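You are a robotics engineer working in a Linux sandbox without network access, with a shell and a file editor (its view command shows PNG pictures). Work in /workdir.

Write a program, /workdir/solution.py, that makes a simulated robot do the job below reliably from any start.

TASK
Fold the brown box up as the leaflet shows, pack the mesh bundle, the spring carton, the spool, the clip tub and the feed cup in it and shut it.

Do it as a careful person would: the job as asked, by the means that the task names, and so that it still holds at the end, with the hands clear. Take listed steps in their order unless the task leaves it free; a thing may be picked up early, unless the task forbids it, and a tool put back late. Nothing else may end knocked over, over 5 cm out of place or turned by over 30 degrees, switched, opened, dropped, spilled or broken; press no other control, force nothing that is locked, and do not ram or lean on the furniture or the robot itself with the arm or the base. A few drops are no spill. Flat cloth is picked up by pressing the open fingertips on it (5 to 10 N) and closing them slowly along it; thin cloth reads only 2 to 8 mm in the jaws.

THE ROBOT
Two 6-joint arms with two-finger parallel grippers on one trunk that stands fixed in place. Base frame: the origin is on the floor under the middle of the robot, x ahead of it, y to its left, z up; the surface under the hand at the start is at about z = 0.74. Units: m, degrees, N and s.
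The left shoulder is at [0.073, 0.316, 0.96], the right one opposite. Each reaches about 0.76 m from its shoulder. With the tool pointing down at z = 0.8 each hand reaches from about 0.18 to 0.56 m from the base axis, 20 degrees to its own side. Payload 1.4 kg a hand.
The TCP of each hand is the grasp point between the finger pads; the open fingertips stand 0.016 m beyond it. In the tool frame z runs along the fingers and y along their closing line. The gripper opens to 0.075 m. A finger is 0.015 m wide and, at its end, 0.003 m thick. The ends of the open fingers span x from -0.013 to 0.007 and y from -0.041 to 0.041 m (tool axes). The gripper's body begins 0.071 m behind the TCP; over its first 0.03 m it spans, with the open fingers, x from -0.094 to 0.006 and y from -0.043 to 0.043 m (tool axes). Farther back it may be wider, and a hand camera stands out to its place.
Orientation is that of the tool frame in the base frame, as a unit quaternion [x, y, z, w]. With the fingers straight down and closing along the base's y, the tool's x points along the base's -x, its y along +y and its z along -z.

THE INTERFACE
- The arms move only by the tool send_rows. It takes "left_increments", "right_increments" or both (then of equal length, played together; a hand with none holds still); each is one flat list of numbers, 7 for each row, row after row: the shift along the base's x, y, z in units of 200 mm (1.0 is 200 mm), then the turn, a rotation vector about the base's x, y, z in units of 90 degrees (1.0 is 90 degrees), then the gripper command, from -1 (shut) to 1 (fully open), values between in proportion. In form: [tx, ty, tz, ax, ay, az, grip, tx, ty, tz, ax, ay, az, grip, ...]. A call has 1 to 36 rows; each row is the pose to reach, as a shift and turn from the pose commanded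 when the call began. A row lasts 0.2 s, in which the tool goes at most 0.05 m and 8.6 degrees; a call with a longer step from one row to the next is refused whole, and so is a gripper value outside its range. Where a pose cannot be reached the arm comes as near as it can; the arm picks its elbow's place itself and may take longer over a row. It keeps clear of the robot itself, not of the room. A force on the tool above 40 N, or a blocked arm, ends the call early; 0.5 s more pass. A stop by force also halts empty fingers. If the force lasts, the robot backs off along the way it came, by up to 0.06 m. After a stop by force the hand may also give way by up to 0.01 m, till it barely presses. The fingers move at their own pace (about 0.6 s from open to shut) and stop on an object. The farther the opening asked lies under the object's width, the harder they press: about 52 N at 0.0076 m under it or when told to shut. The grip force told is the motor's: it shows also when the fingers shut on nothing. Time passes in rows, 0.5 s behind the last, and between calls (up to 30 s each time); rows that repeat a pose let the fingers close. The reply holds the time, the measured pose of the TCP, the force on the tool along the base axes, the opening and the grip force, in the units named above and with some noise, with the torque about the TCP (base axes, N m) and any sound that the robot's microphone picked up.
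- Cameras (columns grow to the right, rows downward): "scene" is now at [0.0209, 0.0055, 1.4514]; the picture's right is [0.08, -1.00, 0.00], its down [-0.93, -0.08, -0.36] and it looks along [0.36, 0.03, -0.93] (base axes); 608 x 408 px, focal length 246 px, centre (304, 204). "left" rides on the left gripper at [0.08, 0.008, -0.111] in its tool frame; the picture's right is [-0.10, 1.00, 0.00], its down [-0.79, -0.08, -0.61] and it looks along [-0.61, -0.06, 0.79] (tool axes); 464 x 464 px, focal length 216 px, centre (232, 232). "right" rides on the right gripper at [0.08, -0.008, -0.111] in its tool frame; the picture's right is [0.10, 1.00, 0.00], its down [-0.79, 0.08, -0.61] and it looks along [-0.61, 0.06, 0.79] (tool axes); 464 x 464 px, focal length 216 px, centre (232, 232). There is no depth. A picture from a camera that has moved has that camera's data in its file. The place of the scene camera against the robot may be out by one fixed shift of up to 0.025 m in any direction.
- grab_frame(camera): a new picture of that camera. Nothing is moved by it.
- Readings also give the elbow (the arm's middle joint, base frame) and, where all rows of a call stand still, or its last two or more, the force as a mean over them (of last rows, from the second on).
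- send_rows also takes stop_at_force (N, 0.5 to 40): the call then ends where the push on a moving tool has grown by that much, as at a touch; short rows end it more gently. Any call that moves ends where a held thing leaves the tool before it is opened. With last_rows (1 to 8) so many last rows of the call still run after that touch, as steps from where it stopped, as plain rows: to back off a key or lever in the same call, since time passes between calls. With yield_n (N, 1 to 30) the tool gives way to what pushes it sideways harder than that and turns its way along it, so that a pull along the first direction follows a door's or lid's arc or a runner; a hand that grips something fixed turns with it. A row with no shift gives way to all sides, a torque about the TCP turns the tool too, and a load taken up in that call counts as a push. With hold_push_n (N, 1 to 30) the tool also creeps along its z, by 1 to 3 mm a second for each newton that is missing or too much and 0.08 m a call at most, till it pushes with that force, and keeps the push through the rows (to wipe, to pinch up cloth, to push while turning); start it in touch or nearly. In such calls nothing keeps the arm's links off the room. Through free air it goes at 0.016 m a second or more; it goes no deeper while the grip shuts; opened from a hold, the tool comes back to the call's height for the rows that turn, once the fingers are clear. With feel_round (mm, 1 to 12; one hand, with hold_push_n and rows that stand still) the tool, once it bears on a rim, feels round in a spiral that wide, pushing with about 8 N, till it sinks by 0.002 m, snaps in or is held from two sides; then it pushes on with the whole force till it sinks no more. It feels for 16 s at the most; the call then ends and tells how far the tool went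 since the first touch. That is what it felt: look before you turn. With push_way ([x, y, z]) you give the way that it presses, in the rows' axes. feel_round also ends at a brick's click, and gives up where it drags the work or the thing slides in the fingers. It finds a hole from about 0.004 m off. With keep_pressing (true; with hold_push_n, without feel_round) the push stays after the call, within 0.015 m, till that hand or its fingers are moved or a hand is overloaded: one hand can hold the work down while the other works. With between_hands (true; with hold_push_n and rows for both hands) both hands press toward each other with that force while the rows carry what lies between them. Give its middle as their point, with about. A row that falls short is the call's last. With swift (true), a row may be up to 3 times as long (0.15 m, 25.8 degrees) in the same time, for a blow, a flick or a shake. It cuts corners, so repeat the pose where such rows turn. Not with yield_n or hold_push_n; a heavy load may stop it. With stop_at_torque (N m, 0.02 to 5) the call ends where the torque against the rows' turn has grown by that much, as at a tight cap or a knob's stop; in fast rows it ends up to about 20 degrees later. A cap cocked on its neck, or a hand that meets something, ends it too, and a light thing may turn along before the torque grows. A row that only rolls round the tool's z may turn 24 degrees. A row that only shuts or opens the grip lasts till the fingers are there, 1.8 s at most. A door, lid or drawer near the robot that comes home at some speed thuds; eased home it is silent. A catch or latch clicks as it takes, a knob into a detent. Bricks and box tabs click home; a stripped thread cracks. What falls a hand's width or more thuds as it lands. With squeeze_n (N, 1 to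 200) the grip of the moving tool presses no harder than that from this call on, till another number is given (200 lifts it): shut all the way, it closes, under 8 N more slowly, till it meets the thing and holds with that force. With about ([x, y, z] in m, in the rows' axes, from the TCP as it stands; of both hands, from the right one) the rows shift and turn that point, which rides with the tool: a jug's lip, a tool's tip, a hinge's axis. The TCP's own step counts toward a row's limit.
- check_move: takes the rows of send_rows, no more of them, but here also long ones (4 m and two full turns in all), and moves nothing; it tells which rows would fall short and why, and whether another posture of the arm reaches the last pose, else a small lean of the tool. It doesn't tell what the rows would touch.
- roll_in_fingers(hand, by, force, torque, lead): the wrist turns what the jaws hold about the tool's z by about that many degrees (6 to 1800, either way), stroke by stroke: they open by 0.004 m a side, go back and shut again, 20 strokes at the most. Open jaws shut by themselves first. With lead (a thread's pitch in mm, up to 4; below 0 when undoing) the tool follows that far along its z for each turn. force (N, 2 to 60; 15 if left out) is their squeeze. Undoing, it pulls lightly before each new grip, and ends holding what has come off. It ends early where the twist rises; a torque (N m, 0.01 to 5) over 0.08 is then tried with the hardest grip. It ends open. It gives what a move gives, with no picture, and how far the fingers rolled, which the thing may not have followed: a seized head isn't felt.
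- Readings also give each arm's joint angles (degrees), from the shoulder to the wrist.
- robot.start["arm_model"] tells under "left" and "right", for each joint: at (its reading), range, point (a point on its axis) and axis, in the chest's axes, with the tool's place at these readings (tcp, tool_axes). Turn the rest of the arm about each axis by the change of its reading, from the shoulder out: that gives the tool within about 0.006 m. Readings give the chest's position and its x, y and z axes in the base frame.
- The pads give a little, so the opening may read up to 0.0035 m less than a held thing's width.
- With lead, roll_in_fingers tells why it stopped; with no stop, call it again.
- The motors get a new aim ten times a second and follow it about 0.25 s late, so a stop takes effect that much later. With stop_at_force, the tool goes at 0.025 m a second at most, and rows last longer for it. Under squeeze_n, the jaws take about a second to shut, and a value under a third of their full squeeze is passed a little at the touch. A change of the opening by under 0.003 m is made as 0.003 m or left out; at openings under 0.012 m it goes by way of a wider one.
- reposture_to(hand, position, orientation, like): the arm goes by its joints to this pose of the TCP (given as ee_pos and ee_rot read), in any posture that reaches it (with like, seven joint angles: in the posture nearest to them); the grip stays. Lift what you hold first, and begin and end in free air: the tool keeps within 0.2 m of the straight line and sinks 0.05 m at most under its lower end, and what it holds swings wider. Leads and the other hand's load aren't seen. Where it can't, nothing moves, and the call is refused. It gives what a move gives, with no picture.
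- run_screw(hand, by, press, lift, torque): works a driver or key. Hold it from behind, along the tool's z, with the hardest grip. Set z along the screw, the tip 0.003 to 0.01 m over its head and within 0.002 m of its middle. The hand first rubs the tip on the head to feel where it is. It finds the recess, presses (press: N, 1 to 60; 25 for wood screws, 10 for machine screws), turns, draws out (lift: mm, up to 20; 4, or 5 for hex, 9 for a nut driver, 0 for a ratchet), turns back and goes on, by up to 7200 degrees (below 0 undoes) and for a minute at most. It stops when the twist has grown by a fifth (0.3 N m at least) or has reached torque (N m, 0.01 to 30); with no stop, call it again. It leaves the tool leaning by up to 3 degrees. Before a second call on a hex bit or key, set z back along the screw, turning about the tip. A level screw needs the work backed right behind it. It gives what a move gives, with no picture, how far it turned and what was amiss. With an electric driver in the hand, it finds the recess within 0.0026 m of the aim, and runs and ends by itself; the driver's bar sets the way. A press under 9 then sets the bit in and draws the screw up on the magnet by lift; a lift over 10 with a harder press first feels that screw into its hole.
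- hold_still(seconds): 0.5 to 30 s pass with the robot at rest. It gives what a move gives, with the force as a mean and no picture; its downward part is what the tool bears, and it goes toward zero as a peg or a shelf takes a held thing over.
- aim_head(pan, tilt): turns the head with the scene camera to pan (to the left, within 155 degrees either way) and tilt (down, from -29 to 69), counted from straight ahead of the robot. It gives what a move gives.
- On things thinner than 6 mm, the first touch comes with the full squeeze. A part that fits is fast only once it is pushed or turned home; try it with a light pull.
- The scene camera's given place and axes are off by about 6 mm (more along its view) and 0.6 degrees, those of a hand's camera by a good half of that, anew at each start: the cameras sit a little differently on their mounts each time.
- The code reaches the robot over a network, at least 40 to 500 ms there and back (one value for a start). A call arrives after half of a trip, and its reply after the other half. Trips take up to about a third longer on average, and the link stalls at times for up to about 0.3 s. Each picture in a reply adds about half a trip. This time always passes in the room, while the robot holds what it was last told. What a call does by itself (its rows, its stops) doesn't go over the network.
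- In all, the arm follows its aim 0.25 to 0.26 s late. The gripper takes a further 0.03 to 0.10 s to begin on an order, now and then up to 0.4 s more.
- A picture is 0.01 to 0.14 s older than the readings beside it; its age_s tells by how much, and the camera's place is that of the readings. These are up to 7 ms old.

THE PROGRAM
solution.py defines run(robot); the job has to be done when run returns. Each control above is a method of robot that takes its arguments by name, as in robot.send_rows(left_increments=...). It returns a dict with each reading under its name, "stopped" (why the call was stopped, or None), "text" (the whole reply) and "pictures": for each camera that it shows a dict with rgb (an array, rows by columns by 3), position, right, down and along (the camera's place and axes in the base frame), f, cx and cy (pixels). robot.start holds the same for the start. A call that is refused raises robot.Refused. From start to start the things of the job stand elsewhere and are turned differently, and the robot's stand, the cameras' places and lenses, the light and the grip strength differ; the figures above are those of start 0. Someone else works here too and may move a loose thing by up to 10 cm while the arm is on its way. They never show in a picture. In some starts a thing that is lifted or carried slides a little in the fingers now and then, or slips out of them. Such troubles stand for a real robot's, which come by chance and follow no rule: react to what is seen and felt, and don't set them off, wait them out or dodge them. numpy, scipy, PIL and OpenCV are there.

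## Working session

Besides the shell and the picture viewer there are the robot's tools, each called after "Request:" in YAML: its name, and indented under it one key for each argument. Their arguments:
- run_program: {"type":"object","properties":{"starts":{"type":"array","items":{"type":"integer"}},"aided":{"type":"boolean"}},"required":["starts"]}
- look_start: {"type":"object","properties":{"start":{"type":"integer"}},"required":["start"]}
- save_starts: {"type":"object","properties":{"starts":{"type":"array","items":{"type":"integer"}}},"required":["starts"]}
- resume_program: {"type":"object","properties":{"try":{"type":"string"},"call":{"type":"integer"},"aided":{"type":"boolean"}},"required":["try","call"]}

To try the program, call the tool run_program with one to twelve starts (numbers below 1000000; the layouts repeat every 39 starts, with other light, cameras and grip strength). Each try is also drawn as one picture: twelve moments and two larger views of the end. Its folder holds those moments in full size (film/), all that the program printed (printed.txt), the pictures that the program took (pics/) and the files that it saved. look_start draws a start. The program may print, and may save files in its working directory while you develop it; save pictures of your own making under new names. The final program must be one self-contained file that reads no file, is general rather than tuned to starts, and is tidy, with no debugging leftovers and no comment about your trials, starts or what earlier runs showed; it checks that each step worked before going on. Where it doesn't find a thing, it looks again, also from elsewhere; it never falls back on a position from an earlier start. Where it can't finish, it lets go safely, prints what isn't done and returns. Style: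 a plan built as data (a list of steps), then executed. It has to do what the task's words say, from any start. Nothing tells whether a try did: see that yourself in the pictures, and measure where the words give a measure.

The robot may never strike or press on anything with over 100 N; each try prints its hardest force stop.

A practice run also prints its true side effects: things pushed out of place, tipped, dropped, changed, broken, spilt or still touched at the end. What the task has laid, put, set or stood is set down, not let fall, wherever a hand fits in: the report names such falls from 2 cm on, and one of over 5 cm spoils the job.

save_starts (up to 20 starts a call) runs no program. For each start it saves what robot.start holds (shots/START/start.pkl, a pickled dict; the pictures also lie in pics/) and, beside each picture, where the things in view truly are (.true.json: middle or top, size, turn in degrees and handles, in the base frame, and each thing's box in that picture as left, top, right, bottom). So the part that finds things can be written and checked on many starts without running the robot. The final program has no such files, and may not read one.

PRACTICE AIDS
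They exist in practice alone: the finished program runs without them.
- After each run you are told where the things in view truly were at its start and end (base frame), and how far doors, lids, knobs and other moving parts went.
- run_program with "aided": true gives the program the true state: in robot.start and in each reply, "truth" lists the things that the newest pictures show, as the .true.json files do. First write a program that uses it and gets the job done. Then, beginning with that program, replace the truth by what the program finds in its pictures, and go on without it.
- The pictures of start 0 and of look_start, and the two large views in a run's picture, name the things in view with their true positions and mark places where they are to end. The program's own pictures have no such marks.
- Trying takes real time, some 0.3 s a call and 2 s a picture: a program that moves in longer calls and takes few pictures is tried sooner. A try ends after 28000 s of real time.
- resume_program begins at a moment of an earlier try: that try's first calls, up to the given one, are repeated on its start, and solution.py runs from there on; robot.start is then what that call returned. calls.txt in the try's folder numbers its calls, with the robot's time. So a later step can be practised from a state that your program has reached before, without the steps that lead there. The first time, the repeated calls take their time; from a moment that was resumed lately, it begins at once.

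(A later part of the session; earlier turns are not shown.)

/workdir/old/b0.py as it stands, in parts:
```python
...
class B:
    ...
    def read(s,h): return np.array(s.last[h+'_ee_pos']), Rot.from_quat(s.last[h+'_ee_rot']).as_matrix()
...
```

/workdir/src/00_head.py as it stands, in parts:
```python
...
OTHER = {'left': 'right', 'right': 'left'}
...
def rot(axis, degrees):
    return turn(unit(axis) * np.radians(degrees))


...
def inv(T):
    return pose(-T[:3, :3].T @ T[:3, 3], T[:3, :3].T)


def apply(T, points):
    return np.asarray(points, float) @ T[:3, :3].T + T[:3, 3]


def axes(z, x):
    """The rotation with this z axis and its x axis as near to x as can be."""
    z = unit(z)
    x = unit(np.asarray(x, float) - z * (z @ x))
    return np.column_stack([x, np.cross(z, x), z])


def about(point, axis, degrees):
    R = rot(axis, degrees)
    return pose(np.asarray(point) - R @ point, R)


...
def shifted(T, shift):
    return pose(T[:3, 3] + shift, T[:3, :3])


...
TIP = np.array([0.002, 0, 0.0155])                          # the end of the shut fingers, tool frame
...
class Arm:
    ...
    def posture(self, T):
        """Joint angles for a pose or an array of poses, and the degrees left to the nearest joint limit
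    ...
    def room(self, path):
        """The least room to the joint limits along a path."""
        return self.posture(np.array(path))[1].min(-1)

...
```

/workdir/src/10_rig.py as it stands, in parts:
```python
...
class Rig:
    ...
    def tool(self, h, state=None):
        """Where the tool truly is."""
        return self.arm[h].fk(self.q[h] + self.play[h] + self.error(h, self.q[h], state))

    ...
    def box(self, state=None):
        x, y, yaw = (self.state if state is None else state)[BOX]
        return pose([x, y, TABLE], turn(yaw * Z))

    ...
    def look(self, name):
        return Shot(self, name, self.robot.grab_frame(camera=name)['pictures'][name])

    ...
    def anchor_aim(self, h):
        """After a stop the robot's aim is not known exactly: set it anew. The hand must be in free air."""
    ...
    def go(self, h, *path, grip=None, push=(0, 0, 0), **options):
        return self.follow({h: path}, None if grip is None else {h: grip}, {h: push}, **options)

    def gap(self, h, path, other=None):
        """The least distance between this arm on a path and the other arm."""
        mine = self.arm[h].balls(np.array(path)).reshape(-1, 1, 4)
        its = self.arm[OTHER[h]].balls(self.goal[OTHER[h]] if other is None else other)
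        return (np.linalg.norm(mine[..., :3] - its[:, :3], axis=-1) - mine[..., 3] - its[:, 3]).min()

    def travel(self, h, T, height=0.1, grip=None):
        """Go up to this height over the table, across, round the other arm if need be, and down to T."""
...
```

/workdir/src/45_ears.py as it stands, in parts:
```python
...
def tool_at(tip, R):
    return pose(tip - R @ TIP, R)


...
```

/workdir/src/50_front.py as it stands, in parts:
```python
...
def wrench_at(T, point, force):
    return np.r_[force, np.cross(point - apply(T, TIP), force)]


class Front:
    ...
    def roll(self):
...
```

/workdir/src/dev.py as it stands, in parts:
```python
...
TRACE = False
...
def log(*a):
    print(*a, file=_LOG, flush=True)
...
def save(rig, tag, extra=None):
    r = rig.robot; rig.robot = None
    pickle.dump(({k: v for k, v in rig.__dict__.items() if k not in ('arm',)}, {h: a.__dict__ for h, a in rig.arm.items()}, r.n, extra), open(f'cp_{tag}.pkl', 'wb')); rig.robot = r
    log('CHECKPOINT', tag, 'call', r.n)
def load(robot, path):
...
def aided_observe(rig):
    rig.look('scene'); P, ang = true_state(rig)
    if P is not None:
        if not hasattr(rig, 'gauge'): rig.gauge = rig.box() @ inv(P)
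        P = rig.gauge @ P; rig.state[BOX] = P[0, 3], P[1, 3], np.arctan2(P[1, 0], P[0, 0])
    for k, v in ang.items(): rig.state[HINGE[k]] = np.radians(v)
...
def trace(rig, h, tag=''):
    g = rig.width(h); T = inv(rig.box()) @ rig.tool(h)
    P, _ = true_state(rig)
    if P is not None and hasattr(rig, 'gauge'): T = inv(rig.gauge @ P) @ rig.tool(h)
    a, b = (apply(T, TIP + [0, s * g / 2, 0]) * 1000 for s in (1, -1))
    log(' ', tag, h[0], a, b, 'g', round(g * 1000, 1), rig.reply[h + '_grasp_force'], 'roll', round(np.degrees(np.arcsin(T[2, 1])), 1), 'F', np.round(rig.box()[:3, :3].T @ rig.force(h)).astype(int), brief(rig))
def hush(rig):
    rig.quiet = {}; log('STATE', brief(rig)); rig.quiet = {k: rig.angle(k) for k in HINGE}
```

```bash
cd /workdir && cat src/40_fold.py src/45_ears.py src/50_front.py; cat e.py
```

```text
# ---------------------------------------------------------------- folding

PRESS = 25          # newtons on the finger that holds the blank down
GRIP = 4700         # newtons a metre of asked opening
NAIL = 0.0025       # thickness of a fingertip
STEEP = 61          # degrees between panel and closing line from which the panel's edge slides on a finger


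def polar(degrees):
    return np.array([np.cos(np.radians(degrees)), np.sin(np.radians(degrees))])


def bearing(v):
    return np.degrees(np.arctan2(v[1], v[0]))


def outer_face(fold, radius):
    """A point on the underside of a folded panel, outward and upward from the top of its crease."""
    return radius * polar(fold) + CARD / 2 * (polar(fold - 90) - [0, 1])


class Straddle:
    """One hand astride a crease that lies on the table: its inner finger holds the blank down
    while its outer finger works the panel."""

    def __init__(self, rig, name, length, along=0.0):
        self.along = along
        self.rig, self.panel, self.length, self.drift, self.down = rig, PANELS[name], length, 0.0, False
        choices = []
        for self.hand in HANDS:
            for self.way in (1, -1):
                self.aim_at(0.02)
                room = rig.arm[self.hand].room([self.pose(lean, 0.045) for lean in (0, 20, 40)])
                choices.append((room, self.hand, self.way))
        self.room, self.hand, self.way = max(choices)

    def aim_at(self, inside):
        """Choose the inner fingertip's place, so far inside the crease."""
        box = self.rig.box()
        self.out, self.axis = box[:3, :3] @ self.panel.out, box[:3, :3] @ self.panel.axis
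        self.anchor = apply(box, self.panel.crease) - (inside + self.drift) * self.out + self.along * self.way * self.axis
        self.upright = axes(-Z, self.way * self.axis)

    def pose(self, lean, opening, height=0.0):
        """The hand leaning inward, with its inner fingertip over the anchor."""
        R = rot(self.axis, lean) @ self.upright
        return pose(self.anchor + height * Z + self.reach(lean, opening / 2) - R @ TIP, R)

    def reach(self, lean, distance):
        return distance * rot(self.axis, lean) @ self.out

    def press(self, lean, opening, force, moment=0.0):
        return np.r_[-force * Z, np.cross(self.reach(lean, opening / 2), force * Z) + moment * self.axis]

    def land(self, inside, opening, within):
        """Set one fingertip on the blank and one on the table. Tells the lean that this takes."""
        rig, h, lean = self.rig, self.hand, -np.degrees(CARD / opening)
        for _ in range(3):
            if self.down:
                rig.go(h, shifted(rig.goal[h], 0.01 * Z))
            self.aim_at(inside)
            rig.travel(h, self.pose(lean, opening, 0.008), 0.008 if self.down else 0.085, opening)
            rig.settle(h)
            rig.go(h, *[self.pose(lean, opening)] * 2, push=[np.zeros(3), -18 * Z], step=0.004)
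            tip, self.down = apply(rig.tool(h), TIP) - self.reach(lean, opening / 2), True
            miss = (tip - self.anchor) @ self.out - self.drift
            self.anchor, self.upright = tip, rot(self.axis, -lean) @ rig.tool(h)[:3, :3]
            self.drift += 0.8 * miss
            if abs(miss) < within:
                break
        rig.go(h, self.pose(lean, opening), push=self.press(lean, opening, 20), rest=0)
        return lean

    def find_edge(self, lean, span, beyond):
        """Close the jaws on the panel's edge."""
        rig, h = self.rig, self.hand
        rig.go(h, self.pose(lean, span), push=self.press(lean, span, 20), grip=span - beyond, squeeze_n=11, rest=5, loose=True)
        trace(rig, h, 'close')
        return rig.width(h)

    def play(self, steps, force=PRESS, quiet=False):
        """Go through (lean, opening, squeeze, moment) steps with the inner finger pressed down."""
        for k in range(0, len(steps), CHUNK):
            part = steps[k:k + CHUNK]
            stopped = self.rig.go(self.hand, *[self.pose(*s[:2]) for s in part], grip=[s[1] - s[2] for s in part],
                                  push=[self.press(s[0], s[1], s[4] if len(s) > 4 else force - 0.12 * max(0, s[0] - 10) * (force > 20), s[3]) for s in part], step=0.02, rest=2,
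                                  loose=True, squeeze_n=200)
            if not quiet: trace(self.rig, self.hand, np.round(np.multiply(part[-1][:4], [1, 1000, 1000, 100])))
            if stopped:
                return stopped

    def let_go(self, lean, opening):
        """Open the jaws and stand the hand up, with the blank still held."""
        widths = np.linspace(self.rig.width(self.hand), opening, 4)[1:]
        self.play([(lean, w, 0, 0) for w in widths] + [(lean / 2, opening, 0, 0), (0, opening, 0, 0)], 15, quiet=True)

    def leave(self):
        rig, h = self.rig, self.hand
        rig.go(h, rig.goal[h], shifted(rig.goal[h], 0.01 * Z), shifted(rig.goal[h], 0.075 * Z))
        self.down = False

    def stroke(self, angle, target, exactly=None):
        """Lean the hand and close its jaws in step, so that the panel's edge rides on one spot of the
        outer finger. If the panel gets steep enough that way, push it on over to the target."""
        rig, h, length = self.rig, self.hand, self.length
        edge = outer_face(angle, length)
        inside = min(0.067 - edge[0], length + 0.006, 0.0075 + 0.0015 * max(0, angle - 4))
        inside = inside if exactly is None else 0.007
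        wide = min(0.075, inside + edge[0] + 0.01)
        first = self.land(inside, wide, 0.003 + 0.0001 * angle) - 1.1 * (angle < 8)
        if exactly is not None:
            self.anchor, inside = self.anchor + (inside - exactly) * self.out, exactly
            span = inside + edge[0]
            rig.go(h, self.pose(first, span), push=self.press(first, span, 7), rest=0)
            rig.go(h, self.pose(first, span), push=self.press(first, span, 7), grip=span - 0.001, rest=4, loose=True)
            trace(rig, h, 'slid')
            self.anchor = apply(rig.tool(h), TIP) - self.reach(first, rig.width(h) / 2)
            rig.go(h, self.pose(first, span), push=self.press(first, span, 20), rest=0)
        most = max([28] + [lean for lean in (32, 36, 40) if rig.arm[h].room([self.pose(lean, length)]) > 8])
        span = self.find_edge(first, inside + edge[0] - 0.001, 0.013 if angle < 25 else 0.009)
        if rig.reply[h + '_grasp_force'] < 7 and angle > 30:
            edge = outer_face(np.degrees(np.arccos((span - inside) / length)), length)
        heel = np.array([span - edge[0] + NAIL, 0])
        steps, asked = [], span - rig.reply[h + '_grasp_force'] / GRIP
        for lean in np.r_[first, np.arange(0, most + 1, 1.6)]:
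            rise = edge[1] + heel[0] * (polar(lean)[1] - polar(first)[1]) + CARD / 2 * polar(lean)[0]
            fold = lean + np.degrees(np.arcsin(min(1, rise / length)) + CARD / 2 / length)
            opening = (outer_face(fold, length) + heel) @ polar(lean) - NAIL
            while opening - asked < np.interp(fold - lean, [8, 15, 45], [0.0033, 0.0023, 0.001]) - 0.00004 * lean:
                asked -= 0.0031
            steps.append((lean, opening, opening - asked, 0.15 * (lean > first)))
            if fold - lean > STEEP:
                break
        log('   plan', round(heel[0] * 1000), lean, round(fold), round(opening * 1000, 1), round(asked * 1000, 1))
        if fold - lean > STEEP:
            radius = 0.62 * length
            slope = [fold, max(125, fold + 1)], [lean, min(most, bearing(outer_face(125, radius) + heel))]
            for fold in np.linspace(fold, target, 16)[1:]:
                tip = outer_face(fold, radius) + heel
                lean = np.interp(fold, *slope) if fold < 125 else min(most, bearing(tip))
                if fold - lean < 90:
                    opening = (outer_face(fold, length) + heel) @ polar(lean)
                else:
                    opening = tip @ polar(fold - 90) / (polar(lean) @ polar(fold - 90))
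                steps.append((lean, opening - NAIL, 0.0, 0.12))
        self.play(steps)
        self.let_go(max(lean, 20), 0.075 if fold > 100 else wide)
        return fold

    def press_over(self, angle, target):
        """Close the jaws over a standing panel and bear down on it with the outer finger."""
        length, radius = self.length, 0.77 * self.length
        inside = min(0.068 - outer_face(angle, length)[0], 0.054)
        self.land(inside, 0.075, 0.004)
        heel = np.array([(apply(self.rig.box(), self.panel.crease) - self.anchor) @ self.out + NAIL, 0])
        steps, most = [], bearing(outer_face(125, radius) + heel)
        for fold in np.r_[np.arange(angle + 6, min(target, 125), 7), np.arange(125, target + 1, 4)]:
            tip = outer_face(fold, radius) + heel
            lean = np.interp(fold, [angle, 115], [0, most]) if fold < 125 else bearing(tip)
            if fold - lean < 90:
                opening = (outer_face(fold, length) + heel) @ polar(lean)
            else:
                opening = tip @ polar(fold - 90) / (polar(lean) @ polar(fold - 90))
            steps.append((lean, opening - NAIL, np.interp(fold, [125, 145], [0.001, 0.002]), np.interp(fold, [115, 128, 145], [0.1, 0, -0.35]),
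                          np.interp(fold, [120, 140], [20, 27])))
        self.play(steps)
        self.let_go(min(25, lean), 0.075)


CHUNK = 18


def fold_panel(rig, name, target, length=None, also=None, along=0.0):
    grip, last, idle = Straddle(rig, name, length or PANELS[name].length, along), -9, 0
    log(name, grip.hand, grip.way, grip.room)
    for _ in range(8):
        angle = rig.angle(name) + (0.86 * rig.angle(also) if also else 0)
        idle += angle < last + 2
        if idle > 1: break
        last = angle
        if grip.stroke(angle, target) > target - 1:
            break
        aided_observe(rig); log('  rest', brief(rig))
    grip.leave()


def hand_for(rig, y):
    """The hand on the side of the box's lid (y > 0) or of its front."""
    return 'left' if y * rig.box()[1, 1] > 0 else 'right'


def tool_at(tip, R):
    return pose(tip - R @ TIP, R)


def easiest(rig, h, choices):
    """Of several paths, the first that leaves room to the joint limits and the other arm, or else the roomiest."""
    rooms = [min(10, rig.arm[h].room(path), 500 * rig.gap(h, path)) for path in choices]
    if max(rooms) < 10: log('    rooms', np.array(rooms))
    return choices[int(np.argmax(rooms))]


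def hold_down(rig, h, y, force=24):
    """Press the blank on the table with both fingertips."""
    box = rig.box()
    spot = apply(box, [0, y, 0])
    T, = easiest(rig, h, [[tool_at(spot, axes(-Z, box[:3, :3] @ [*polar(a), 0]))] for a in np.sign(y) * np.array([90, 60, 120, 30, 150, 0, 180])])
    rig.travel(h, shifted(T, 0.012 * Z), 0.09, 0.075)
    rig.go(h, T, T, push=[np.zeros(3), -force * Z], step=0.006)


def lift_off(rig, h):
    rig.go(h, rig.goal[h], shifted(rig.goal[h], 0.01 * Z), shifted(rig.goal[h], 0.09 * Z))


def fold_ear(rig, h, name, target):
    """Sweep an ear inward with the shut fingers, low down so that its side is not bent out."""
    panel, box = PANELS[name], rig.box()
    sense = -np.sign(panel.crease[0] * panel.out[1])
    hinge, out = apply(box, [np.sign(panel.crease[0]) * 0.0925, panel.crease[1], 0.008]), box[:3, :3] @ panel.out
    rays = [rot(Z, -sense * fold) @ out for fold in np.linspace(rig.angle(name) - 20, target - 7, 12)]
    path = easiest(rig, h, [[tool_at(hinge + 0.036 * ray, rot(ray, -12 * sense) @ rot(Z, a) @ axes(-Z, -out)) for ray in rays]
                            for a in (0, 25, -25, 50, -50, 75, -75)])
    rig.travel(h, path[0], 0.085, 0.0)
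    rig.force_along(h, path[1:] + path[-1:], 0.0, TIP, most=6)
    rig.go(h, *path[-2:-7:-2], shifted(path[-6], 0.06 * Z))


def drag(rig, h, y, place):
    """Slide the box to a place (x, y, yaw) under two fingertips."""
    hold_down(rig, h, y, 11)
    start, grip = rig.state[BOX].copy(), inv(rig.box()) @ rig.tool(h)
    move = np.r_[place[:2] - start[:2], (place[2] - start[2] + np.pi) % (2 * np.pi) - np.pi]
    path = []
    for share in np.linspace(0, 1, 9)[1:]:
        rig.state[BOX] = start + share * move
        path.append(rig.box() @ grip)
    rig.go(h, *path, push=-11 * Z, step=0.01, rest=2)
    for _ in range(2):
        rig.go(h, nudged(rig.goal[h], twist_to(rig.tool(h), path[-1]) * [1, 1, 0, 0, 0, 1]), push=-11 * Z, step=0.004, rest=2)
    moved = rig.tool(h) @ inv(grip)
    rig.state[BOX] = moved[0, 3], moved[1, 3], np.arctan2(moved[1, 0], moved[0, 0])
    rig.go(h, rig.tool(h), push=-11 * Z, rest=0, step=0.006)
    lift_off(rig, h)


def hold_base(rig, h, y, lean, force=26):
    box = rig.box()
    R = box[:3, :3] @ rot(X, -lean * np.sign(y)) @ axes(-Z, np.sign(y) * Y)
    T = tool_at(apply(box, [0, y, 0]), R)
    rig.travel(h, shifted(T, 0.012 * Z), 0.09, 0.075)
    rig.go(h, T, T, push=[np.zeros(3), -force * Z], step=0.006)


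def wrench_at(T, point, force):
    return np.r_[force, np.cross(point - apply(T, TIP), force)]


class Front:
    def __init__(self, rig):
        self.rig, self.hand, self.box = rig, hand_for(rig, -1), rig.box()
        self.out, self.axis = -self.box[:3, 1], -self.box[:3, 0]
        self.upright = axes(-Z, -np.sign(self.axis[0]) * self.axis)

    def frames(self, *angles):
        state = self.rig.state.copy()
        state[[HINGE[n] for n in ('front wall', 'wall top', 'inner wall')]] = np.radians(angles)
        return panel_frames(state)

    def tool(self, tip, lean, aside=0.0):
        R = rot(self.axis, lean)
        return tool_at(tip + aside * R @ self.out, R @ self.upright)

    def play(self, steps):
        rig, h = self.rig, self.hand
        for k, (T, opening, push) in enumerate(steps):
            stopped = rig.go(h, T, grip=opening, push=push, step=0.01, rest=1, loose=True)
            if TRACE or k == len(steps) - 1: trace(rig, h, f'{k} miss {np.round(self.box[:3,:3].T @ twist_to(rig.tool(h), T)[:3] * 1000)} want {opening*1000:.0f}')
            if stopped: return stopped

    def lift(self, target=46, most=16):
        rig, h, top, inner = self.rig, self.hand, self.rig.angle('wall top'), self.rig.angle('inner wall')
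        steps = []
        for wall in np.linspace(0, target, 6):
            lean = np.interp(wall, [0, target], [top + inner - 90, min(most, top + inner - 90 + target)])
            frames = self.frames(wall, top, lean + 90 - wall - top)
            T = self.tool(apply(frames['inner wall'], [0, -0.156, CARD / 2]), lean)
            steps.append((T, 0.0, wrench_at(T, apply(frames['inner wall'], PANELS['inner wall'].crease), 4.5 * frames['front wall'][:3, 2] * (wall > 0))))
        T = steps[0][0]
        rig.travel(h, shifted(T, -0.04 * T[:3, 2]), 0.1, 0.03)
        rig.go(h, T, step=0.012); rig.settle(h); trace(rig, h, 'at')
        rig.go(h, T, grip=0.0, rest=4)
        self.play(steps)
        self.play([(steps[-3][0], 0.0, np.zeros(6)), (steps[-3][0], 0.045, np.zeros(6))])
        rig.go(h, shifted(rig.goal[h], 0.06 * Z))

    def roll(self):
        rig, h, first = self.rig, self.hand, self.rig.angle('front wall')
        line, steps = self.upright.T @ self.out, []
        for wall in np.r_[np.arange(first - 4, 86, 7), 89]:
            outer = apply(self.frames(wall, 0, 0)['front wall'], [0, np.interp(wall, [30, 80], [-0.1235, -0.117]), -0.002])
            steps.append((self.tool(outer, np.interp(wall, [35, 80], [-48, -62]), -0.0375), 0.075))
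        steps += [(self.tool(outer, -62, -w / 2), w) for w in (0.068, 0.061, 0.054, 0.047)]
        for top, inner in [(1.8 * max(0, i - 135), i) for i in np.arange(54, 178, 8)]:
            tip = apply(self.frames(89, top, inner - top)['inner wall'], [0, -0.165, -0.001])
            lean = min(-2, -np.degrees(np.arctan2((tip - outer)[2], (outer - tip) @ self.out)))
            opening = (outer - tip) @ self.out / np.cos(np.radians(lean))
            steps.append((self.tool(tip, lean, opening / 2), opening))
        path, grips = zip(*steps)
        rig.travel(h, shifted(path[0], 0.04 * self.out + 0.012 * Z), 0.12, 0.075)
        rig.go(h, path[0], step=0.01); trace(rig, h, 'start')
        rig.force_along(h, path[1:], grips[1:], [TIP + w / 2 * line for w in grips[1:]])
        for w in (0.009, 0.006, 0.003):
            rig.go(h, rig.goal[h], grip=w, rest=3, loose=True); trace(rig, h, 'shut')

    def crease(self, target=132):
        rig, h, top = self.rig, self.hand, self.rig.angle('wall top')
        aside = 0.027 * self.upright[:, 0]
        steps = []
        for fold in np.linspace(max(42, top + rig.angle('inner wall')), target, 9):
            frames = self.frames(0, top, fold - top)
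            T = self.tool(apply(frames['inner wall'], [0, -0.156, CARD / 2]) + aside, fold - 90)
            push = wrench_at(T, apply(frames['inner wall'], PANELS['inner wall'].crease) + aside, -18 * Z)
            steps.append((T, 0.0, push + np.r_[0, 0, 0, 0.17 * self.axis * (fold > 43)]))
        T = steps[0][0]
        rig.travel(h, shifted(T, -0.04 * T[:3, 2]), 0.1, 0.028)
        rig.go(h, T, step=0.012); rig.settle(h); trace(rig, h, 'at')
        rig.go(h, T, grip=0.0, rest=4)
        self.play(steps)
        self.play([(steps[5][0], 0.0, np.zeros(6)), (steps[4][0], 0.03, np.zeros(6))])
        rig.go(h, shifted(rig.goal[h], 0.06 * Z))
def run(robot):
    global TRACE
    rig = load(robot,'073*/cp_over.pkl'); aided_observe(rig); hush(rig); TRACE = True
    f = Front(rig); h = f.hand
    def at(z, w, x=0, pitch=0):
        T = f.tool(apply(f.box, [x, -0.0885, z]), 0, -w / 2)
        return about(apply(T, TIP), T[:3, 1], pitch) @ T
    log('corner', apply(inv(f.box) @ at(0.01, 0.01, 0.05, 20), [-0.094, 0, -0.071]) * 1000, rig.arm[h].room([at(0.01, 0.01, 0.05, 30)]))
    rig.go(h, at(0.033, 0.01), grip=0.008, rest=1)
    for w, z, x in ((0.025, 0.033, 0), (0.046, 0.03, 0), (0.046, 0.012, 0.05)):
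        rig.go(h, at(z, w + 0.004, x), grip=w, step=0.008, rest=1, loose=True)
    trace(rig, h, 'down')
    for w in (0.03, 0.02, 0.012, 0.005):
        rig.go(h, at(0.012, max(w, 0.01), 0.05), grip=w, step=0.005, rest=3, loose=True)
    trace(rig, h, 'shut')
    rig.go(h, at(0.012, 0.01, 0.05), grip=0.0085, step=0.005, rest=3, loose=True); trace(rig, h, 'light')
    T = rig.goal['right']; rig.go('right', T, shifted(T, -0.06 * T[:3, 2]), shifted(T, -0.06 * T[:3, 2] + [0, -0.08, 0])); save(rig, 'clamp')
    for p in (12, 18, 22, 26, 30, 34):
        rig.go(h, at(0.012, 0.01, 0.05, p), push=-4 * Z, step=0.01, rest=2, loose=True); trace(rig, h, f'pitch {p} {np.degrees(np.arccos(-rig.tool(h)[2,2])):.1f}')
    rig.look('right')
```

```bash
cd /workdir && ls runs | tail -30; ls runs/075_start25 runs/075_start25/pics runs/075_start25/film; ./l.sh 075 | tail -30; cat runs/075_start25/solution.py | tail -25; cat m.py mk.sh l.sh off.py
```

```text
047_start25
048_start25
049_start25
050_start25
051_start25
052_start25
053_start25
054_start25
055_start25
056_start25
057_start25
058_start25
059_start25
060_start25
061_start25
062_start25
063_start25
064_start25
065_start25
066_start25
067_start25
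068_start25
069_start25
070_start25
071_start25
072_start25
073_start25
074_start25
075_start25
076_start25
runs/075_start25:
calls.txt
cp_clamp.pkl
film
film.png
log.txt
pics
printed.txt
solution.py

runs/075_start25/film:
00_679s.png
01_679s.png
02_679s.png
03_680s.png
04_680s.png
05_680s.png
06_680s.png
07_680s.png
08_680s.png
09_709s.png
10_709s.png
11_709s.png

runs/075_start25/pics:
454_scene.json
454_scene.png
474_right.json
474_right.png
== runs/075_start25
STATE box 396 137 -179.6 FW=91 IW=125 LBE=-3 LFE=81 LS=87 LF=89 RBE=-8 RFE=90 RLW=75 RS=87 WT=42
x axis [1. -0. 0.] corner [-10.6 -83.5 124.1] 26.748814193117596
 down l [12.4 -87.2 18.7] [12.3 -63.2 18.8] g 24.0 2.8 -0.3 F [-6 -3 1] box 396 137 -179.6 IW=119 WT=32
 ! 404 send_rows ['stopped in row 3 (left hand): the held thing left the tool'] 
 ! 406 send_rows ['stopped in row 4 (left hand): the held thing left the tool'] 
 shut l [15.8 -85.6 17.9] [16. -77. 17.9] g 8.6 28.4 -0.1 F [-5 1 1] box 388 139 -178.0 IW=122 WT=56
 light l [14.5 -86. 18. ] [14.5 -76.1 17.9] g 9.9 10.4 0.3 F [-2 0 2] box 375 142 -179.0 IW=122 WT=55
 ! 410 send_rows ['right hand out of reach, approached as far as the arm can: row 6 (row 6: the arm would meet the other arm; short by 0.006 m and 1.0 degrees)'] | None
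CHECKPOINT clamp call 411
 pitch 12 14.1 l [14.4 -87.1 15.5] [14.4 -77.8 15.4] g 9.3 7.6 0.5 F [-4 -1 3] box 371 141 -179.3 IW=120 WT=58
 pitch 18 19.3 l [14.5 -86.9 14.8] [14.5 -77.9 14.7] g 9.0 6.3 0.1 F [-4 -1 3] box 366 139 -179.8 IW=120 WT=59
 pitch 22 23.1 l [14. -87. 14.2] [14. -78. 14.2] g 9.0 5.8 0.1 F [-3 0 4] box 365 139 -179.6 IW=120 WT=59
 pitch 26 26.9 l [14. -87.4 14.1] [13.8 -78.4 14. ] g 9.0 5.6 0.2 F [-4 0 3] box 363 139 -180.0 IW=120 WT=60
 pitch 30 30.6 l [13.9 -87.3 13.6] [13.8 -78.3 13.6] g 9.0 5.9 0.1 F [-3 0 3] box 362 139 -180.0 IW=119 WT=60
 pitch 34 34.2 l [13.4 -87.4 13.4] [13.3 -78.4 13.4] g 9.0 6.0 0.1 F [-3 1 1] box 361 139 -179.8 IW=119 WT=60
18:24
    if P is not None and hasattr(rig, 'gauge'): T = inv(rig.gauge @ P) @ rig.tool(h)
    a, b = (apply(T, TIP + [0, s * g / 2, 0]) * 1000 for s in (1, -1))
    log(' ', tag, h[0], a, b, 'g', round(g * 1000, 1), rig.reply[h + '_grasp_force'], 'roll', round(np.degrees(np.arcsin(T[2, 1])), 1), 'F', np.round(rig.box()[:3, :3].T @ rig.force(h)).astype(int), brief(rig))
def hush(rig):
    rig.quiet = {}; log('STATE', brief(rig)); rig.quiet = {k: rig.angle(k) for k in HINGE}
def run(robot):
    global TRACE
    rig = load(robot,'073*/cp_over.pkl'); aided_observe(rig); hush(rig); TRACE = True
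    f = Front(rig); h = f.hand
    def at(z, w, x=0, pitch=0):
        T = f.tool(apply(f.box, [x, -0.0885, z]), 0, -w / 2)
        return about(apply(T, TIP), T[:3, 1], -pitch) @ T
    log('x axis', f.box[:3,:3].T @ at(0,0)[:3, 0], 'corner', apply(inv(f.box) @ at(0.01, 0.01, 0.05, 20), [-0.094, 0, -0.071]) * 1000, rig.arm[h].room([at(0.01, 0.01, 0.05, 30)]))
    rig.go(h, at(0.033, 0.01), grip=0.008, rest=1)
    for w, z, x in ((0.014, 0.028, 0), (0.02, 0.022, 0.01), (0.025, 0.015, 0.03), (0.025, 0.012, 0.05)):
        rig.go(h, at(z, w, x), grip=w, push=-1 * Z, step=0.005, rest=1, loose=True)
    trace(rig, h, 'down')
    for w in (0.017, 0.012, 0.005):
        rig.go(h, at(0.012, max(w, 0.01), 0.05), grip=w, step=0.005, rest=3, loose=True)
    trace(rig, h, 'shut')
    rig.go(h, at(0.012, 0.01, 0.05), grip=0.0085, step=0.005, rest=3, loose=True); trace(rig, h, 'light')
    lift_off(rig, 'right'); rig.go('right', shifted(rig.goal['right'], [0, -0.06, -0.03])); save(rig, 'clamp')
    for p in (12, 18, 22, 26, 30, 34):
        rig.go(h, at(0.012, 0.01, 0.05, p), push=-4 * Z, step=0.01, rest=2, loose=True); trace(rig, h, f'pitch {p} {np.degrees(np.arccos(-rig.tool(h)[2,2])):.1f}')
    rig.look('right')
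#!/usr/bin/env python3
"""m.py RUN cols scale name... : montage of a run's pictures (hand pictures turned 180)"""
import sys,glob,cv2,numpy as np
run=sorted(glob.glob(f'/workdir/runs/{sys.argv[1]}*'))[-1]; cols=int(sys.argv[2]); sc=float(sys.argv[3])
fs=[]
for n in sys.argv[4:]:
    crop=None
    if '@' in n: n,c=n.split('@'); crop=[int(x) for x in c.split(',')]
    fs+=[(f,crop) for f in sorted(glob.glob(f'{run}/pics/{n}*.png')) or sorted(glob.glob(f'{run}/{n}*.png')) or sorted(glob.glob(f'{run}/{n}*.jpg'))]
ims=[]
for f,c in fs:
    im=cv2.imread(f)
    if im.shape[:2]==(464,464): im=im[::-1,::-1]
    if c: im=im[c[1]:c[3],c[0]:c[2]]
    im=cv2.resize(im,None,fx=sc,fy=sc,interpolation=cv2.INTER_CUBIC if sc>1 else cv2.INTER_AREA)
    cv2.putText(im,f.split('/')[-1][:-4],(3,14),0,0.5,(0,255,255),1); ims.append(im)
H=max(i.shape[0] for i in ims);W=max(i.shape[1] for i in ims)
o=np.zeros((H*(-(-len(ims)//cols)),W*min(cols,len(ims)),3),np.uint8)
for k,i in enumerate(ims): o[H*(k//cols):H*(k//cols)+i.shape[0],W*(k%cols):W*(k%cols)+i.shape[1]]=i
cv2.imwrite('/workdir/pics/m.png',o);print(o.shape)
#!/bin/bash
cd /workdir; cat src/[0-9]*.py src/dev.py $1 > solution.py; python3 -m py_compile solution.py
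#!/bin/bash
cd /workdir; for d in $(ls -d runs/${1:-$(ls runs | tail -1 | cut -c1-3)}*); do echo "== $d"; cat $d/log.txt | sed -E 's/(\[[^]]*\]) \1 g 0.0 [0-9.]+/\1/; s/ +/ /g; s/\[ /[/g; s/; the commanded pose is now the measured one//; s/\| stopped.*//' | sed -E 's/roll //' | cut -c1-200; done; date +%H:%M
import os; os.makedirs('/tmp/o',exist_ok=True); os.chdir('/tmp/o')
src=open('/workdir/solution.py').read(); exec(src)
class R0: start=None; Refused=Exception
```

View /workdir/start0/pics/000_scene.png

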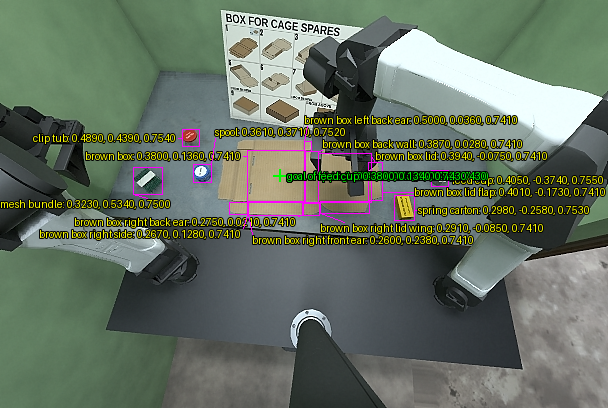

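```bash
cd /workdir && ls pics | head -50; ./m.py 075 2 1 474_right film/11; python3 - <<'E'
import json
t=json.load(open('/workdir/shots/25/pics/000_scene.true.json'))
for x in (t if isinstance(t,list) else t.get('things',t)): print(x)
E
```

```text
m.png
(464, 1280, 3)
{'name': 'brown box', 'centre': [0.378, 0.141, 0.741], 'size': [0.183, 0.173, 0.003], 'yaw': -178.0, 'tilt': 0, 'foot_top_z': [0.74, 0.743], 'box': [247, 198, 306, 250]}
{'name': 'mesh bundle', 'centre': [0.301, 0.398, 0.75], 'size': [0.079, 0.054, 0.021], 'yaw': -98.0, 'tilt': 0, 'foot_top_z': [0.74, 0.761], 'box': [184, 221, 212, 242]}
{'name': 'brown box inside', 'top': [0.379, 0.139, 0.743], 'size': [0.156, 0.136], 'yaw': -178.0}
{'name': 'spring carton', 'centre': [0.365, -0.343, 0.753], 'size': [0.07, 0.036, 0.026], 'yaw': -99.0, 'tilt': 0, 'foot_top_z': [0.74, 0.766], 'box': [409, 234, 435, 252]}
{'name': 'spool', 'centre': [0.402, 0.428, 0.752], 'size': [0.05, 0.05, 0.024], 'yaw': 62.0, 'tilt': 0, 'foot_top_z': [0.74, 0.764], 'box': [192, 198, 209, 212]}
{'name': 'clip tub', 'centre': [0.54, 0.387, 0.754], 'size': [0.049, 0.049, 0.029], 'yaw': -44.0, 'tilt': 0, 'foot_top_z': [0.74, 0.769], 'box': [220, 169, 228, 182]}
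{'name': 'feed cup', 'centre': [0.518, -0.258, 0.755], 'size': [0.042, 0.041, 0.03], 'yaw': 28.0, 'tilt': 0, 'foot_top_z': [0.74, 0.77], 'box': [386, 194, 400, 207]}
{'name': 'brown box wall top', 'centre': [0.375, 0.274, 0.741], 'moves': 'turns', 'axis': [1.0, 0.03, 0.0], 'pivot': [0.375, 0.271, 0.741], 'now': -0.0, 'shut_open': [90.0, 0.0], 'box': [233, 197, 248, 242]}
{'name': 'brown box inner wall', 'centre': [0.374, 0.299, 0.741], 'handles': [[0.374, 0.312, 0.741]], 'moves': 'turns', 'axis': [1.0, 0.03, 0.0], 'pivot': [0.375, 0.277, 0.741], 'now': 0.0, 'shut_open': [90.0, 0.0], 'box': [221, 197, 246, 242]}
{'name': 'brown box front wall', 'centre': [0.376, 0.249, 0.741], 'moves': 'turns', 'axis': [1.0, 0.03, 0.0], 'pivot': [0.376, 0.228, 0.741], 'now': -0.0, 'shut_open': [90.0, 0.0], 'box': [234, 196, 259, 244]}
{'name': 'brown box right front ear', 'centre': [0.263, 0.248, 0.741], 'handles': [[0.266, 0.269, 0.741]], 'moves': 'turns', 'axis': [1.0, 0.03, 0.0], 'pivot': [0.263, 0.221, 0.741], 'now': -0.0, 'shut_open': [90.0, 0.0], 'box': [229, 243, 248, 256]}
{'name': 'brown box right side', 'centre': [0.265, 0.138, 0.741], 'moves': 'turns', 'axis': [-0.03, 1.0, 0.0], 'pivot': [0.287, 0.139, 0.741], 'now': 0.0, 'shut_open': [90.0, 0.0], 'box': [245, 244, 298, 263]}
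{'name': 'brown box left front ear', 'centre': [0.488, 0.254, 0.741], 'handles': [[0.479, 0.275, 0.741]], 'moves': 'turns', 'axis': [1.0, 0.03, 0.0], 'pivot': [0.49, 0.227, 0.741], 'now': -0.0, 'shut_open': [90.0, 0.0], 'box': [246, 188, 262, 197]}
{'name': 'brown box left side', 'centre': [0.492, 0.144, 0.741], 'moves': 'turns', 'axis': [0.03, -1.0, 0.0], 'pivot': [0.47, 0.143, 0.741], 'now': 0.0, 'shut_open': [90.0, 0.0], 'box': [260, 189, 306, 202]}
{'name': 'brown box lid flap', 'centre': [0.387, -0.169, 0.741], 'handles': [[0.387, -0.179, 0.741]], 'moves': 'turns', 'axis': [-1.0, -0.03, 0.0], 'pivot': [0.386, -0.152, 0.741], 'now': 0.0, 'shut_open': [90.0, 0.0], 'box': [362, 211, 374, 254]}
{'name': 'brown box back wall', 'centre': [0.381, 0.033, 0.741], 'moves': 'turns', 'axis': [-1.0, -0.03, 0.0], 'pivot': [0.381, 0.054, 0.741], 'now': -0.0, 'shut_open': [90.0, 0.0], 'box': [299, 203, 317, 251]}
```

View /workdir/pics/m.png

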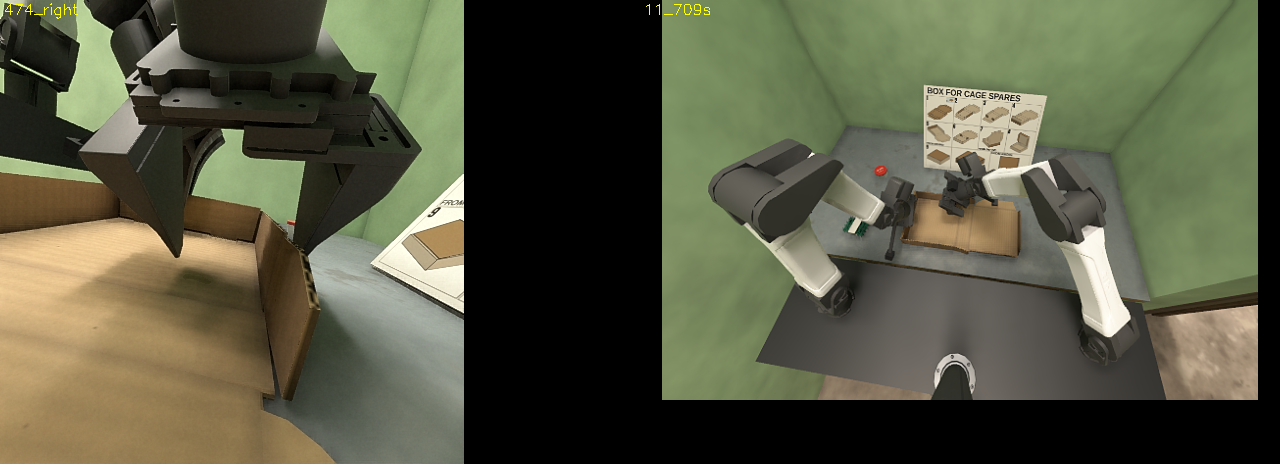

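```bash
cd /workdir && cat > e.py <<'E'
def run(robot):
    global TRACE
    rig = load(robot,'073*/cp_over.pkl'); aided_observe(rig); hush(rig); TRACE = True
    f = Front(rig); h = f.hand; o = OTHER[h]
    def at(z, w, x=0, pitch=0):
        T = f.tool(apply(f.box, [x, -0.0885, z]), 0, -w / 2)
        return about(apply(T, TIP), T[:3, 1], -pitch) @ T
    rig.go(h, at(0.033, 0.01), grip=0.008, rest=1)
    for w, z, p in ((0.013, 0.028, 8), (0.016, 0.02, 16), (0.019, 0.012, 25), (0.019, 0.012, 34)):
        rig.go(h, at(z, w, 0, p), grip=w, push=-5 * Z, step=0.005, rest=1, loose=True)
    trace(rig, h, 'down')
    for w in (0.012, 0.005, 0.0085):
        rig.go(h, at(0.012, max(w, 0.01), 0, 34), grip=w, push=-4 * Z, step=0.005, rest=3, loose=True); trace(rig, h, 'shut')
    T = rig.goal[o]; rig.go(o, T, shifted(T, -0.03 * T[:3, 2])); rig.anchor_aim(o)
    aided_observe(rig); box = rig.box()
    R = box[:3, :3] @ rot(X, -47) @ axes(-Z, -Y)
    def ridge(z, y=-0.095): return tool_at(apply(box, [-0.058, y, z]), R)
    path = [shifted(rig.goal[o], 0.04 * Z), ridge(0.075, 0), ridge(0.065)]
    log('gap', rig.gap(o, [ridge(0.065)]), rig.gap(o, [ridge(0.045)]), rig.arm[o].room(path), rig.arm[o].posture(np.array(path))[0])
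    save(rig, 'clamp')
    rig.travel(o, ridge(0.075, 0), 0.08, 0.0); rig.look(o)
    rig.go(o, ridge(0.062), step=0.015); trace(rig, o, 'over'); rig.look(o)
    for force in (5, 12, 18, 24, 30):
        rig.go(o, ridge(0.047), push=wrench_at(ridge(0.047), apply(box, [-0.058, -0.082, 0.046]), -force * Z), step=0.005, rest=3); trace(rig, o, force)
    rig.look(o); rig.look(h)
    save(rig, 'pressed')
E
./mk.sh e.py
```

```text
(no output)
```

Request:
resume_program:
  try: "073_start25"
  call: 397
  aided: true

```text
start 25: the program ran to its end; ended at 717 s after 23 calls; force stops 0; side effects: spares front is still touched; spares inner is still touched; spares left side is still touched; picture: runs/077_start25/film.png
truly, at the start (base frame, m): brown box middle [0.378, 0.141, 0.741], turned -178.0 degrees; mesh bundle middle [0.301, 0.398, 0.75], turned -98.0 degrees; brown box inside top [0.379, 0.139, 0.743], turned -178.0 degrees; spring carton middle [0.365, -0.343, 0.753], turned -99.0 degrees; spool middle [0.402, 0.428, 0.752], turned 62.0 degrees; clip tub middle [0.54, 0.387, 0.754], turned -44.0 degrees; feed cup middle [0.518, -0.258, 0.755], turned 28.0 degrees; brown box wall top middle [0.375, 0.274, 0.741], turned to -0.0 degrees (shut 90.0, open 0.0); brown box inner wall middle [0.374, 0.299, 0.741], turned to 0.0 degrees (shut 90.0, open 0.0); brown box front wall middle [0.376, 0.249, 0.741], turned to -0.0 degrees (shut 90.0, open 0.0); brown box right front ear middle [0.263, 0.248, 0.741], turned to -0.0 degrees (shut 90.0, open 0.0); brown box right side middle [0.265, 0.138, 0.741], turned to 0.0 degrees (shut 90.0, open 0.0); brown box left front ear middle [0.488, 0.254, 0.741], turned to -0.0 degrees (shut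 90.0, open 0.0); brown box left side middle [0.492, 0.144, 0.741], turned to 0.0 degrees (shut 90.0, open 0.0); brown box lid flap middle [0.387, -0.169, 0.741], turned to 0.0 degrees (shut 90.0, open 0.0); brown box back wall middle [0.381, 0.033, 0.741], turned to -0.0 degrees (shut 90.0, open 0.0)
truly, at the end (base frame, m): brown box middle [0.399, 0.142, 0.742], turned -178.0 degrees; mesh bundle middle [0.301, 0.398, 0.75], turned -98.0 degrees; brown box inside top [0.399, 0.14, 0.744], turned -178.0 degrees; spring carton middle [0.365, -0.343, 0.753], turned -99.0 degrees; spool middle [0.402, 0.428, 0.752], turned 62.0 degrees; clip tub middle [0.54, 0.387, 0.754], turned -44.0 degrees; brown box front wall middle [0.397, 0.228, 0.764], turned to 90.6 degrees (shut 90.0, open 0.0); brown box inner wall middle [0.397, 0.222, 0.768], turned to 119.5 degrees (shut 90.0, open 0.0); brown box wall top middle [0.397, 0.225, 0.787], turned to 59.9 degrees (shut 90.0, open 0.0); brown box right front ear middle [0.332, 0.223, 0.766], turned to 90.0 degrees (shut 90.0, open 0.0); brown box left side middle [0.492, 0.144, 0.763], turned to 87.4 degrees (shut 90.0, open 0.0); brown box right side middle [0.307, 0.139, 0.765], turned to 87.7 degrees (shut 90.0, open 0.0); brown box left back ear middle [0.496, 0.037, 0.763], turned to -2.7 degrees (shut 90.0, open 0.0); brown box back wall middle [0.402, 0.034, 0.742], turned to 0.3 degrees (shut 90.0, open 0.0); brown box right back ear middle [0.306, 0.032, 0.765], turned to -8.5 degrees (shut 90.0, open 0.0); brown box lid middle [0.405, -0.069, 0.743], turned to -0.1 degrees (shut 90.0, open 0.0)
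truly, parts that move: brown box wall top turns from 90 (shut) to 0 (open) degrees: -0 at the start, -0 to 59.9 on the way, 59.9 at the end; brown box inner wall turns from 90 (shut) to 0 (open) degrees: 0 at the start, 0 to 125.6 on the way, 119.5 at the end; brown box front wall turns from 90 (shut) to 0 (open) degrees: -0 at the start, -0 to 90.7 on the way, 90.6 at the end; brown box right front ear turns from 90 (shut) to 0 (open) degrees: -0 at the start, -0 to 90 on the way, 90 at the end; brown box right side turns from 90 (shut) to 0 (open) degrees: 0 at the start, 0 to 87.7 on the way, 87.7 at the end; brown box left front ear turns from 90 (shut) to 0 (open) degrees: -0 at the start, -0 to 90 on the way, 90 at the end; brown box left side turns from 90 (shut) to 0 (open) degrees: 0 at the start, 0 to 87.7 on the way, 87.4 at the end; brown box lid flap turns from 90 (shut) to 0 (open) degrees: 0 at the start, 0 to 0 on the way, 0 at the end
```

```bash
cd /workdir && ./l.sh
```

```text
== runs/077_start25
STATE box 396 137 -179.6 FW=91 IW=125 LBE=-3 LFE=81 LS=87 LF=89 RBE=-8 RFE=90 RLW=75 RS=87 WT=42
 down l [2. -87.6 10.1] [1.8 -68.7 10.2] g 18.9 2.6 -0.5 F [-3 0 1] box 396 137 -179.8 IW=123 WT=40
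 shut l [2. -87. 9.8] [1.9 -73.9 9.7] g 13.1 8.3 0.1 F [-4 1 0] box 396 137 -179.8 IW=123 WT=49
 shut l [2. -87.1 9.7] [2. -78.8 9.7] g 8.3 34.1 0.4 F [-3 2 -1] box 396 137 -179.8 IW=122 WT=57
 shut l [2. -87.3 9.4] [2. -78. 9.4] g 9.3 9.8 -0.0 F [-3 1 0] box 396 137 -179.6 IW=121 WT=57
gap -0.019201003078426072 -0.014070104590403844 -25.672232011984875 [[43.1 43.8 83.5 28.6 66.7 -41.4]
 [34.2 54.6 84. 10. 52.9 135.2]
 [42.6 68.5 59. 16.4 57.6 143.7]]
CHECKPOINT clamp call 408
 ! 412 send_rows ['right hand out of reach, approached as far as the arm can: row 6 (row 6: the arm would meet the other arm; short by 0.006 m and 0.0 degrees)'] | None
 over r [-41.7 -69.7 60.5] 17.4 F [4 5 1] box 395 138 -179.8 IW=120 LFE=90 WT=60
 ! 414 send_rows ['right hand out of reach, approached as far as the arm can: row 2 (row 2: the arm would meet the other arm; short by 0.006 m and 1.0 degrees)'] | None
 5 r [-43.9 -71.8 55. ] 16.8 F [4 4 2] box 395 138 -179.8 IW=120 LFE=90 WT=60
 ! 415 send_rows ['the left forearm leant on something, up to 6 N'] | None
 12 r [-43.5 -72.5 45. ] 16.0 F [6 12 21] box 398 142 -178.7 IW=120 LFE=90 WT=60
 ! 416 send_rows ['the left forearm leant on something, up to 6 N'] | None
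 18 r [-43.4 -72.4 42.8] 15.8 F [6 11 25] box 399 142 -178.5 IW=120 LFE=90 WT=60
 ! 417 send_rows ['the left forearm leant on something, up to 6 N'] | None
 24 r [-43.5 -72.8 42.8] 15.9 F [5 9 25] box 399 142 -178.7 IW=120 LFE=90 WT=60
 ! 418 send_rows ['the left forearm leant on something, up to 7 N'] | None
 30 r [-43.4 -72.7 42.3] 15.8 F [7 11 25] box 399 142 -178.4 IW=120 LFE=90 WT=60
CHECKPOINT pressed call 420
18:26
```

```bash
cd /workdir
cat > /tmp/ed.py <<'E'
s=open('/workdir/src/50_front.py').read()
s=s.replace("""        line, steps = self.upright.T @ self.out, []
""","""        line, steps, aside = self.upright.T @ self.out, [], 0.05 * self.upright[:, 0]
""")
s=s.replace("[0, np.interp(wall, [30, 80], [-0.1235, -0.117]), -0.002])","[0, np.interp(wall, [30, 80], [-0.1235, -0.117]), -0.002]) + aside")
s=s.replace("['inner wall'], [0, -0.165, -0.001])","['inner wall'], [0, -0.165, -0.001]) + aside")
open('/workdir/src/50_front.py','w').write(s)
E
python3 /tmp/ed.py; cat > e.py <<'E'
def run(robot):
    global TRACE
    rig = load(robot,'072*/cp_lifted.pkl'); aided_observe(rig); hush(rig)
    f = Front(rig); h = f.hand; o = OTHER[h]
    f.roll(); aided_observe(rig); TRACE = True
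    save(rig, 'over')
    def at(z, w, pitch=0):
        T = f.tool(apply(f.box, [0, -0.0885, z]) + 0.05 * f.upright[:, 0], 0, -w / 2)
        return about(apply(T, TIP), T[:3, 1], pitch) @ T
    rig.go(h, at(0.033, 0.01), grip=0.008, rest=1)
    for w, z, p in ((0.013, 0.028, 3), (0.016, 0.02, 6), (0.019, 0.012, 9), (0.019, 0.012, 12)):
        rig.go(h, at(z, w, p), grip=w, push=-5 * Z, step=0.005, rest=1, loose=True)
    trace(rig, h, 'down')
    for w in (0.012, 0.005, 0.0085):
        rig.go(h, at(0.012, max(w, 0.01), 12), grip=w, push=-4 * Z, step=0.005, rest=3, loose=True); trace(rig, h, 'shut')
    save(rig, 'clamp')
    for p, force in ((18, 4), (22, 4), (26, 4), (28, 10), (28, 16), (28, 22), (28, 28)):
        T = at(0.012, 0.01, p)
        rig.go(h, T, push=wrench_at(T, apply(T, [-0.094, 0, -0.071]), -force * Z), step=0.01, rest=2, loose=True)
        trace(rig, h, f'pitch {p} {force} {np.degrees(np.arccos(-rig.tool(h)[2,2])):.1f} {apply(inv(f.box) @ rig.tool(h), [-0.094, 0, -0.071]) * 1000}')
    rig.look(o)
    save(rig, 'pressed')
E
./mk.sh e.py
```

```text
(no output)
```

Request:
resume_program:
  try: "072_start25"
  call: 361
  aided: true

```text
start 25: the program ran to its end; ended at 700 s after 53 calls; force stops 0; side effects: spares is still touched; spares front is still touched; spares inner is still touched; spares roll is still touched; picture: runs/078_start25/film.png
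truly, at the start (base frame, m): brown box middle [0.378, 0.141, 0.741], turned -178.0 degrees; mesh bundle middle [0.301, 0.398, 0.75], turned -98.0 degrees; brown box inside top [0.379, 0.139, 0.743], turned -178.0 degrees; spring carton middle [0.365, -0.343, 0.753], turned -99.0 degrees; spool middle [0.402, 0.428, 0.752], turned 62.0 degrees; clip tub middle [0.54, 0.387, 0.754], turned -44.0 degrees; feed cup middle [0.518, -0.258, 0.755], turned 28.0 degrees; brown box wall top middle [0.375, 0.274, 0.741], turned to -0.0 degrees (shut 90.0, open 0.0); brown box inner wall middle [0.374, 0.299, 0.741], turned to 0.0 degrees (shut 90.0, open 0.0); brown box front wall middle [0.376, 0.249, 0.741], turned to -0.0 degrees (shut 90.0, open 0.0); brown box right front ear middle [0.263, 0.248, 0.741], turned to -0.0 degrees (shut 90.0, open 0.0); brown box right side middle [0.265, 0.138, 0.741], turned to 0.0 degrees (shut 90.0, open 0.0); brown box left front ear middle [0.488, 0.254, 0.741], turned to -0.0 degrees (shut 90.0, open 0.0); brown box left side middle [0.492, 0.144, 0.741], turned to 0.0 degrees (shut 90.0, open 0.0); brown box lid flap middle [0.387, -0.169, 0.741], turned to 0.0 degrees (shut 90.0, open 0.0); brown box back wall middle [0.381, 0.033, 0.741], turned to -0.0 degrees (shut 90.0, open 0.0)
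truly, at the end (base frame, m): brown box middle [0.397, 0.138, 0.741], turned -180.0 degrees; mesh bundle middle [0.301, 0.398, 0.75], turned -98.0 degrees; brown box inside top [0.397, 0.136, 0.743], turned -180.0 degrees; spool middle [0.402, 0.428, 0.752], turned 62.0 degrees; clip tub middle [0.54, 0.387, 0.754], turned -44.0 degrees; feed cup middle [0.518, -0.258, 0.755], turned 28.0 degrees; brown box right front ear middle [0.332, 0.221, 0.764], turned to 89.6 degrees (shut 90.0, open 0.0); brown box wall top middle [0.397, 0.221, 0.785], turned to 80.9 degrees (shut 90.0, open 0.0); brown box inner wall middle [0.397, 0.218, 0.764], turned to 99.6 degrees (shut 90.0, open 0.0); brown box front wall middle [0.397, 0.225, 0.763], turned to 89.6 degrees (shut 90.0, open 0.0); brown box back wall middle [0.397, 0.03, 0.741], turned to 0.2 degrees (shut 90.0, open 0.0); brown box right side middle [0.305, 0.138, 0.763], turned to 88.6 degrees (shut 90.0, open 0.0); brown box left side middle [0.489, 0.138, 0.763], turned to 88.6 degrees (shut 90.0, open 0.0); brown box left front ear middle [0.462, 0.221, 0.764], turned to 89.6 degrees (shut 90.0, open 0.0); brown box right back ear middle [0.301, 0.031, 0.763], turned to -8.5 degrees (shut 90.0, open 0.0); brown box left back ear middle [0.49, 0.03, 0.763], turned to -2.7 degrees (shut 90.0, open 0.0)
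truly, parts that move: brown box wall top turns from 90 (shut) to 0 (open) degrees: -0 at the start, -0 to 80.9 on the way, 80.9 at the end; brown box inner wall turns from 90 (shut) to 0 (open) degrees: 0 at the start, 0 to 125.8 on the way, 99.6 at the end; brown box front wall turns from 90 (shut) to 0 (open) degrees: -0 at the start, -0 to 90.7 on the way, 89.6 at the end; brown box right front ear turns from 90 (shut) to 0 (open) degrees: -0 at the start, -0 to 90.2 on the way, 89.6 at the end; brown box right side turns from 90 (shut) to 0 (open) degrees: 0 at the start, 0 to 88.6 on the way, 88.6 at the end; brown box left front ear turns from 90 (shut) to 0 (open) degrees: -0 at the start, -0 to 90.2 on the way, 89.6 at the end; brown box left side turns from 90 (shut) to 0 (open) degrees: 0 at the start, 0 to 88.6 on the way, 88.6 at the end; brown box lid flap turns from 90 (shut) to 0 (open) degrees: 0 at the start, 0 to 0 on the way, 0 at the end
```

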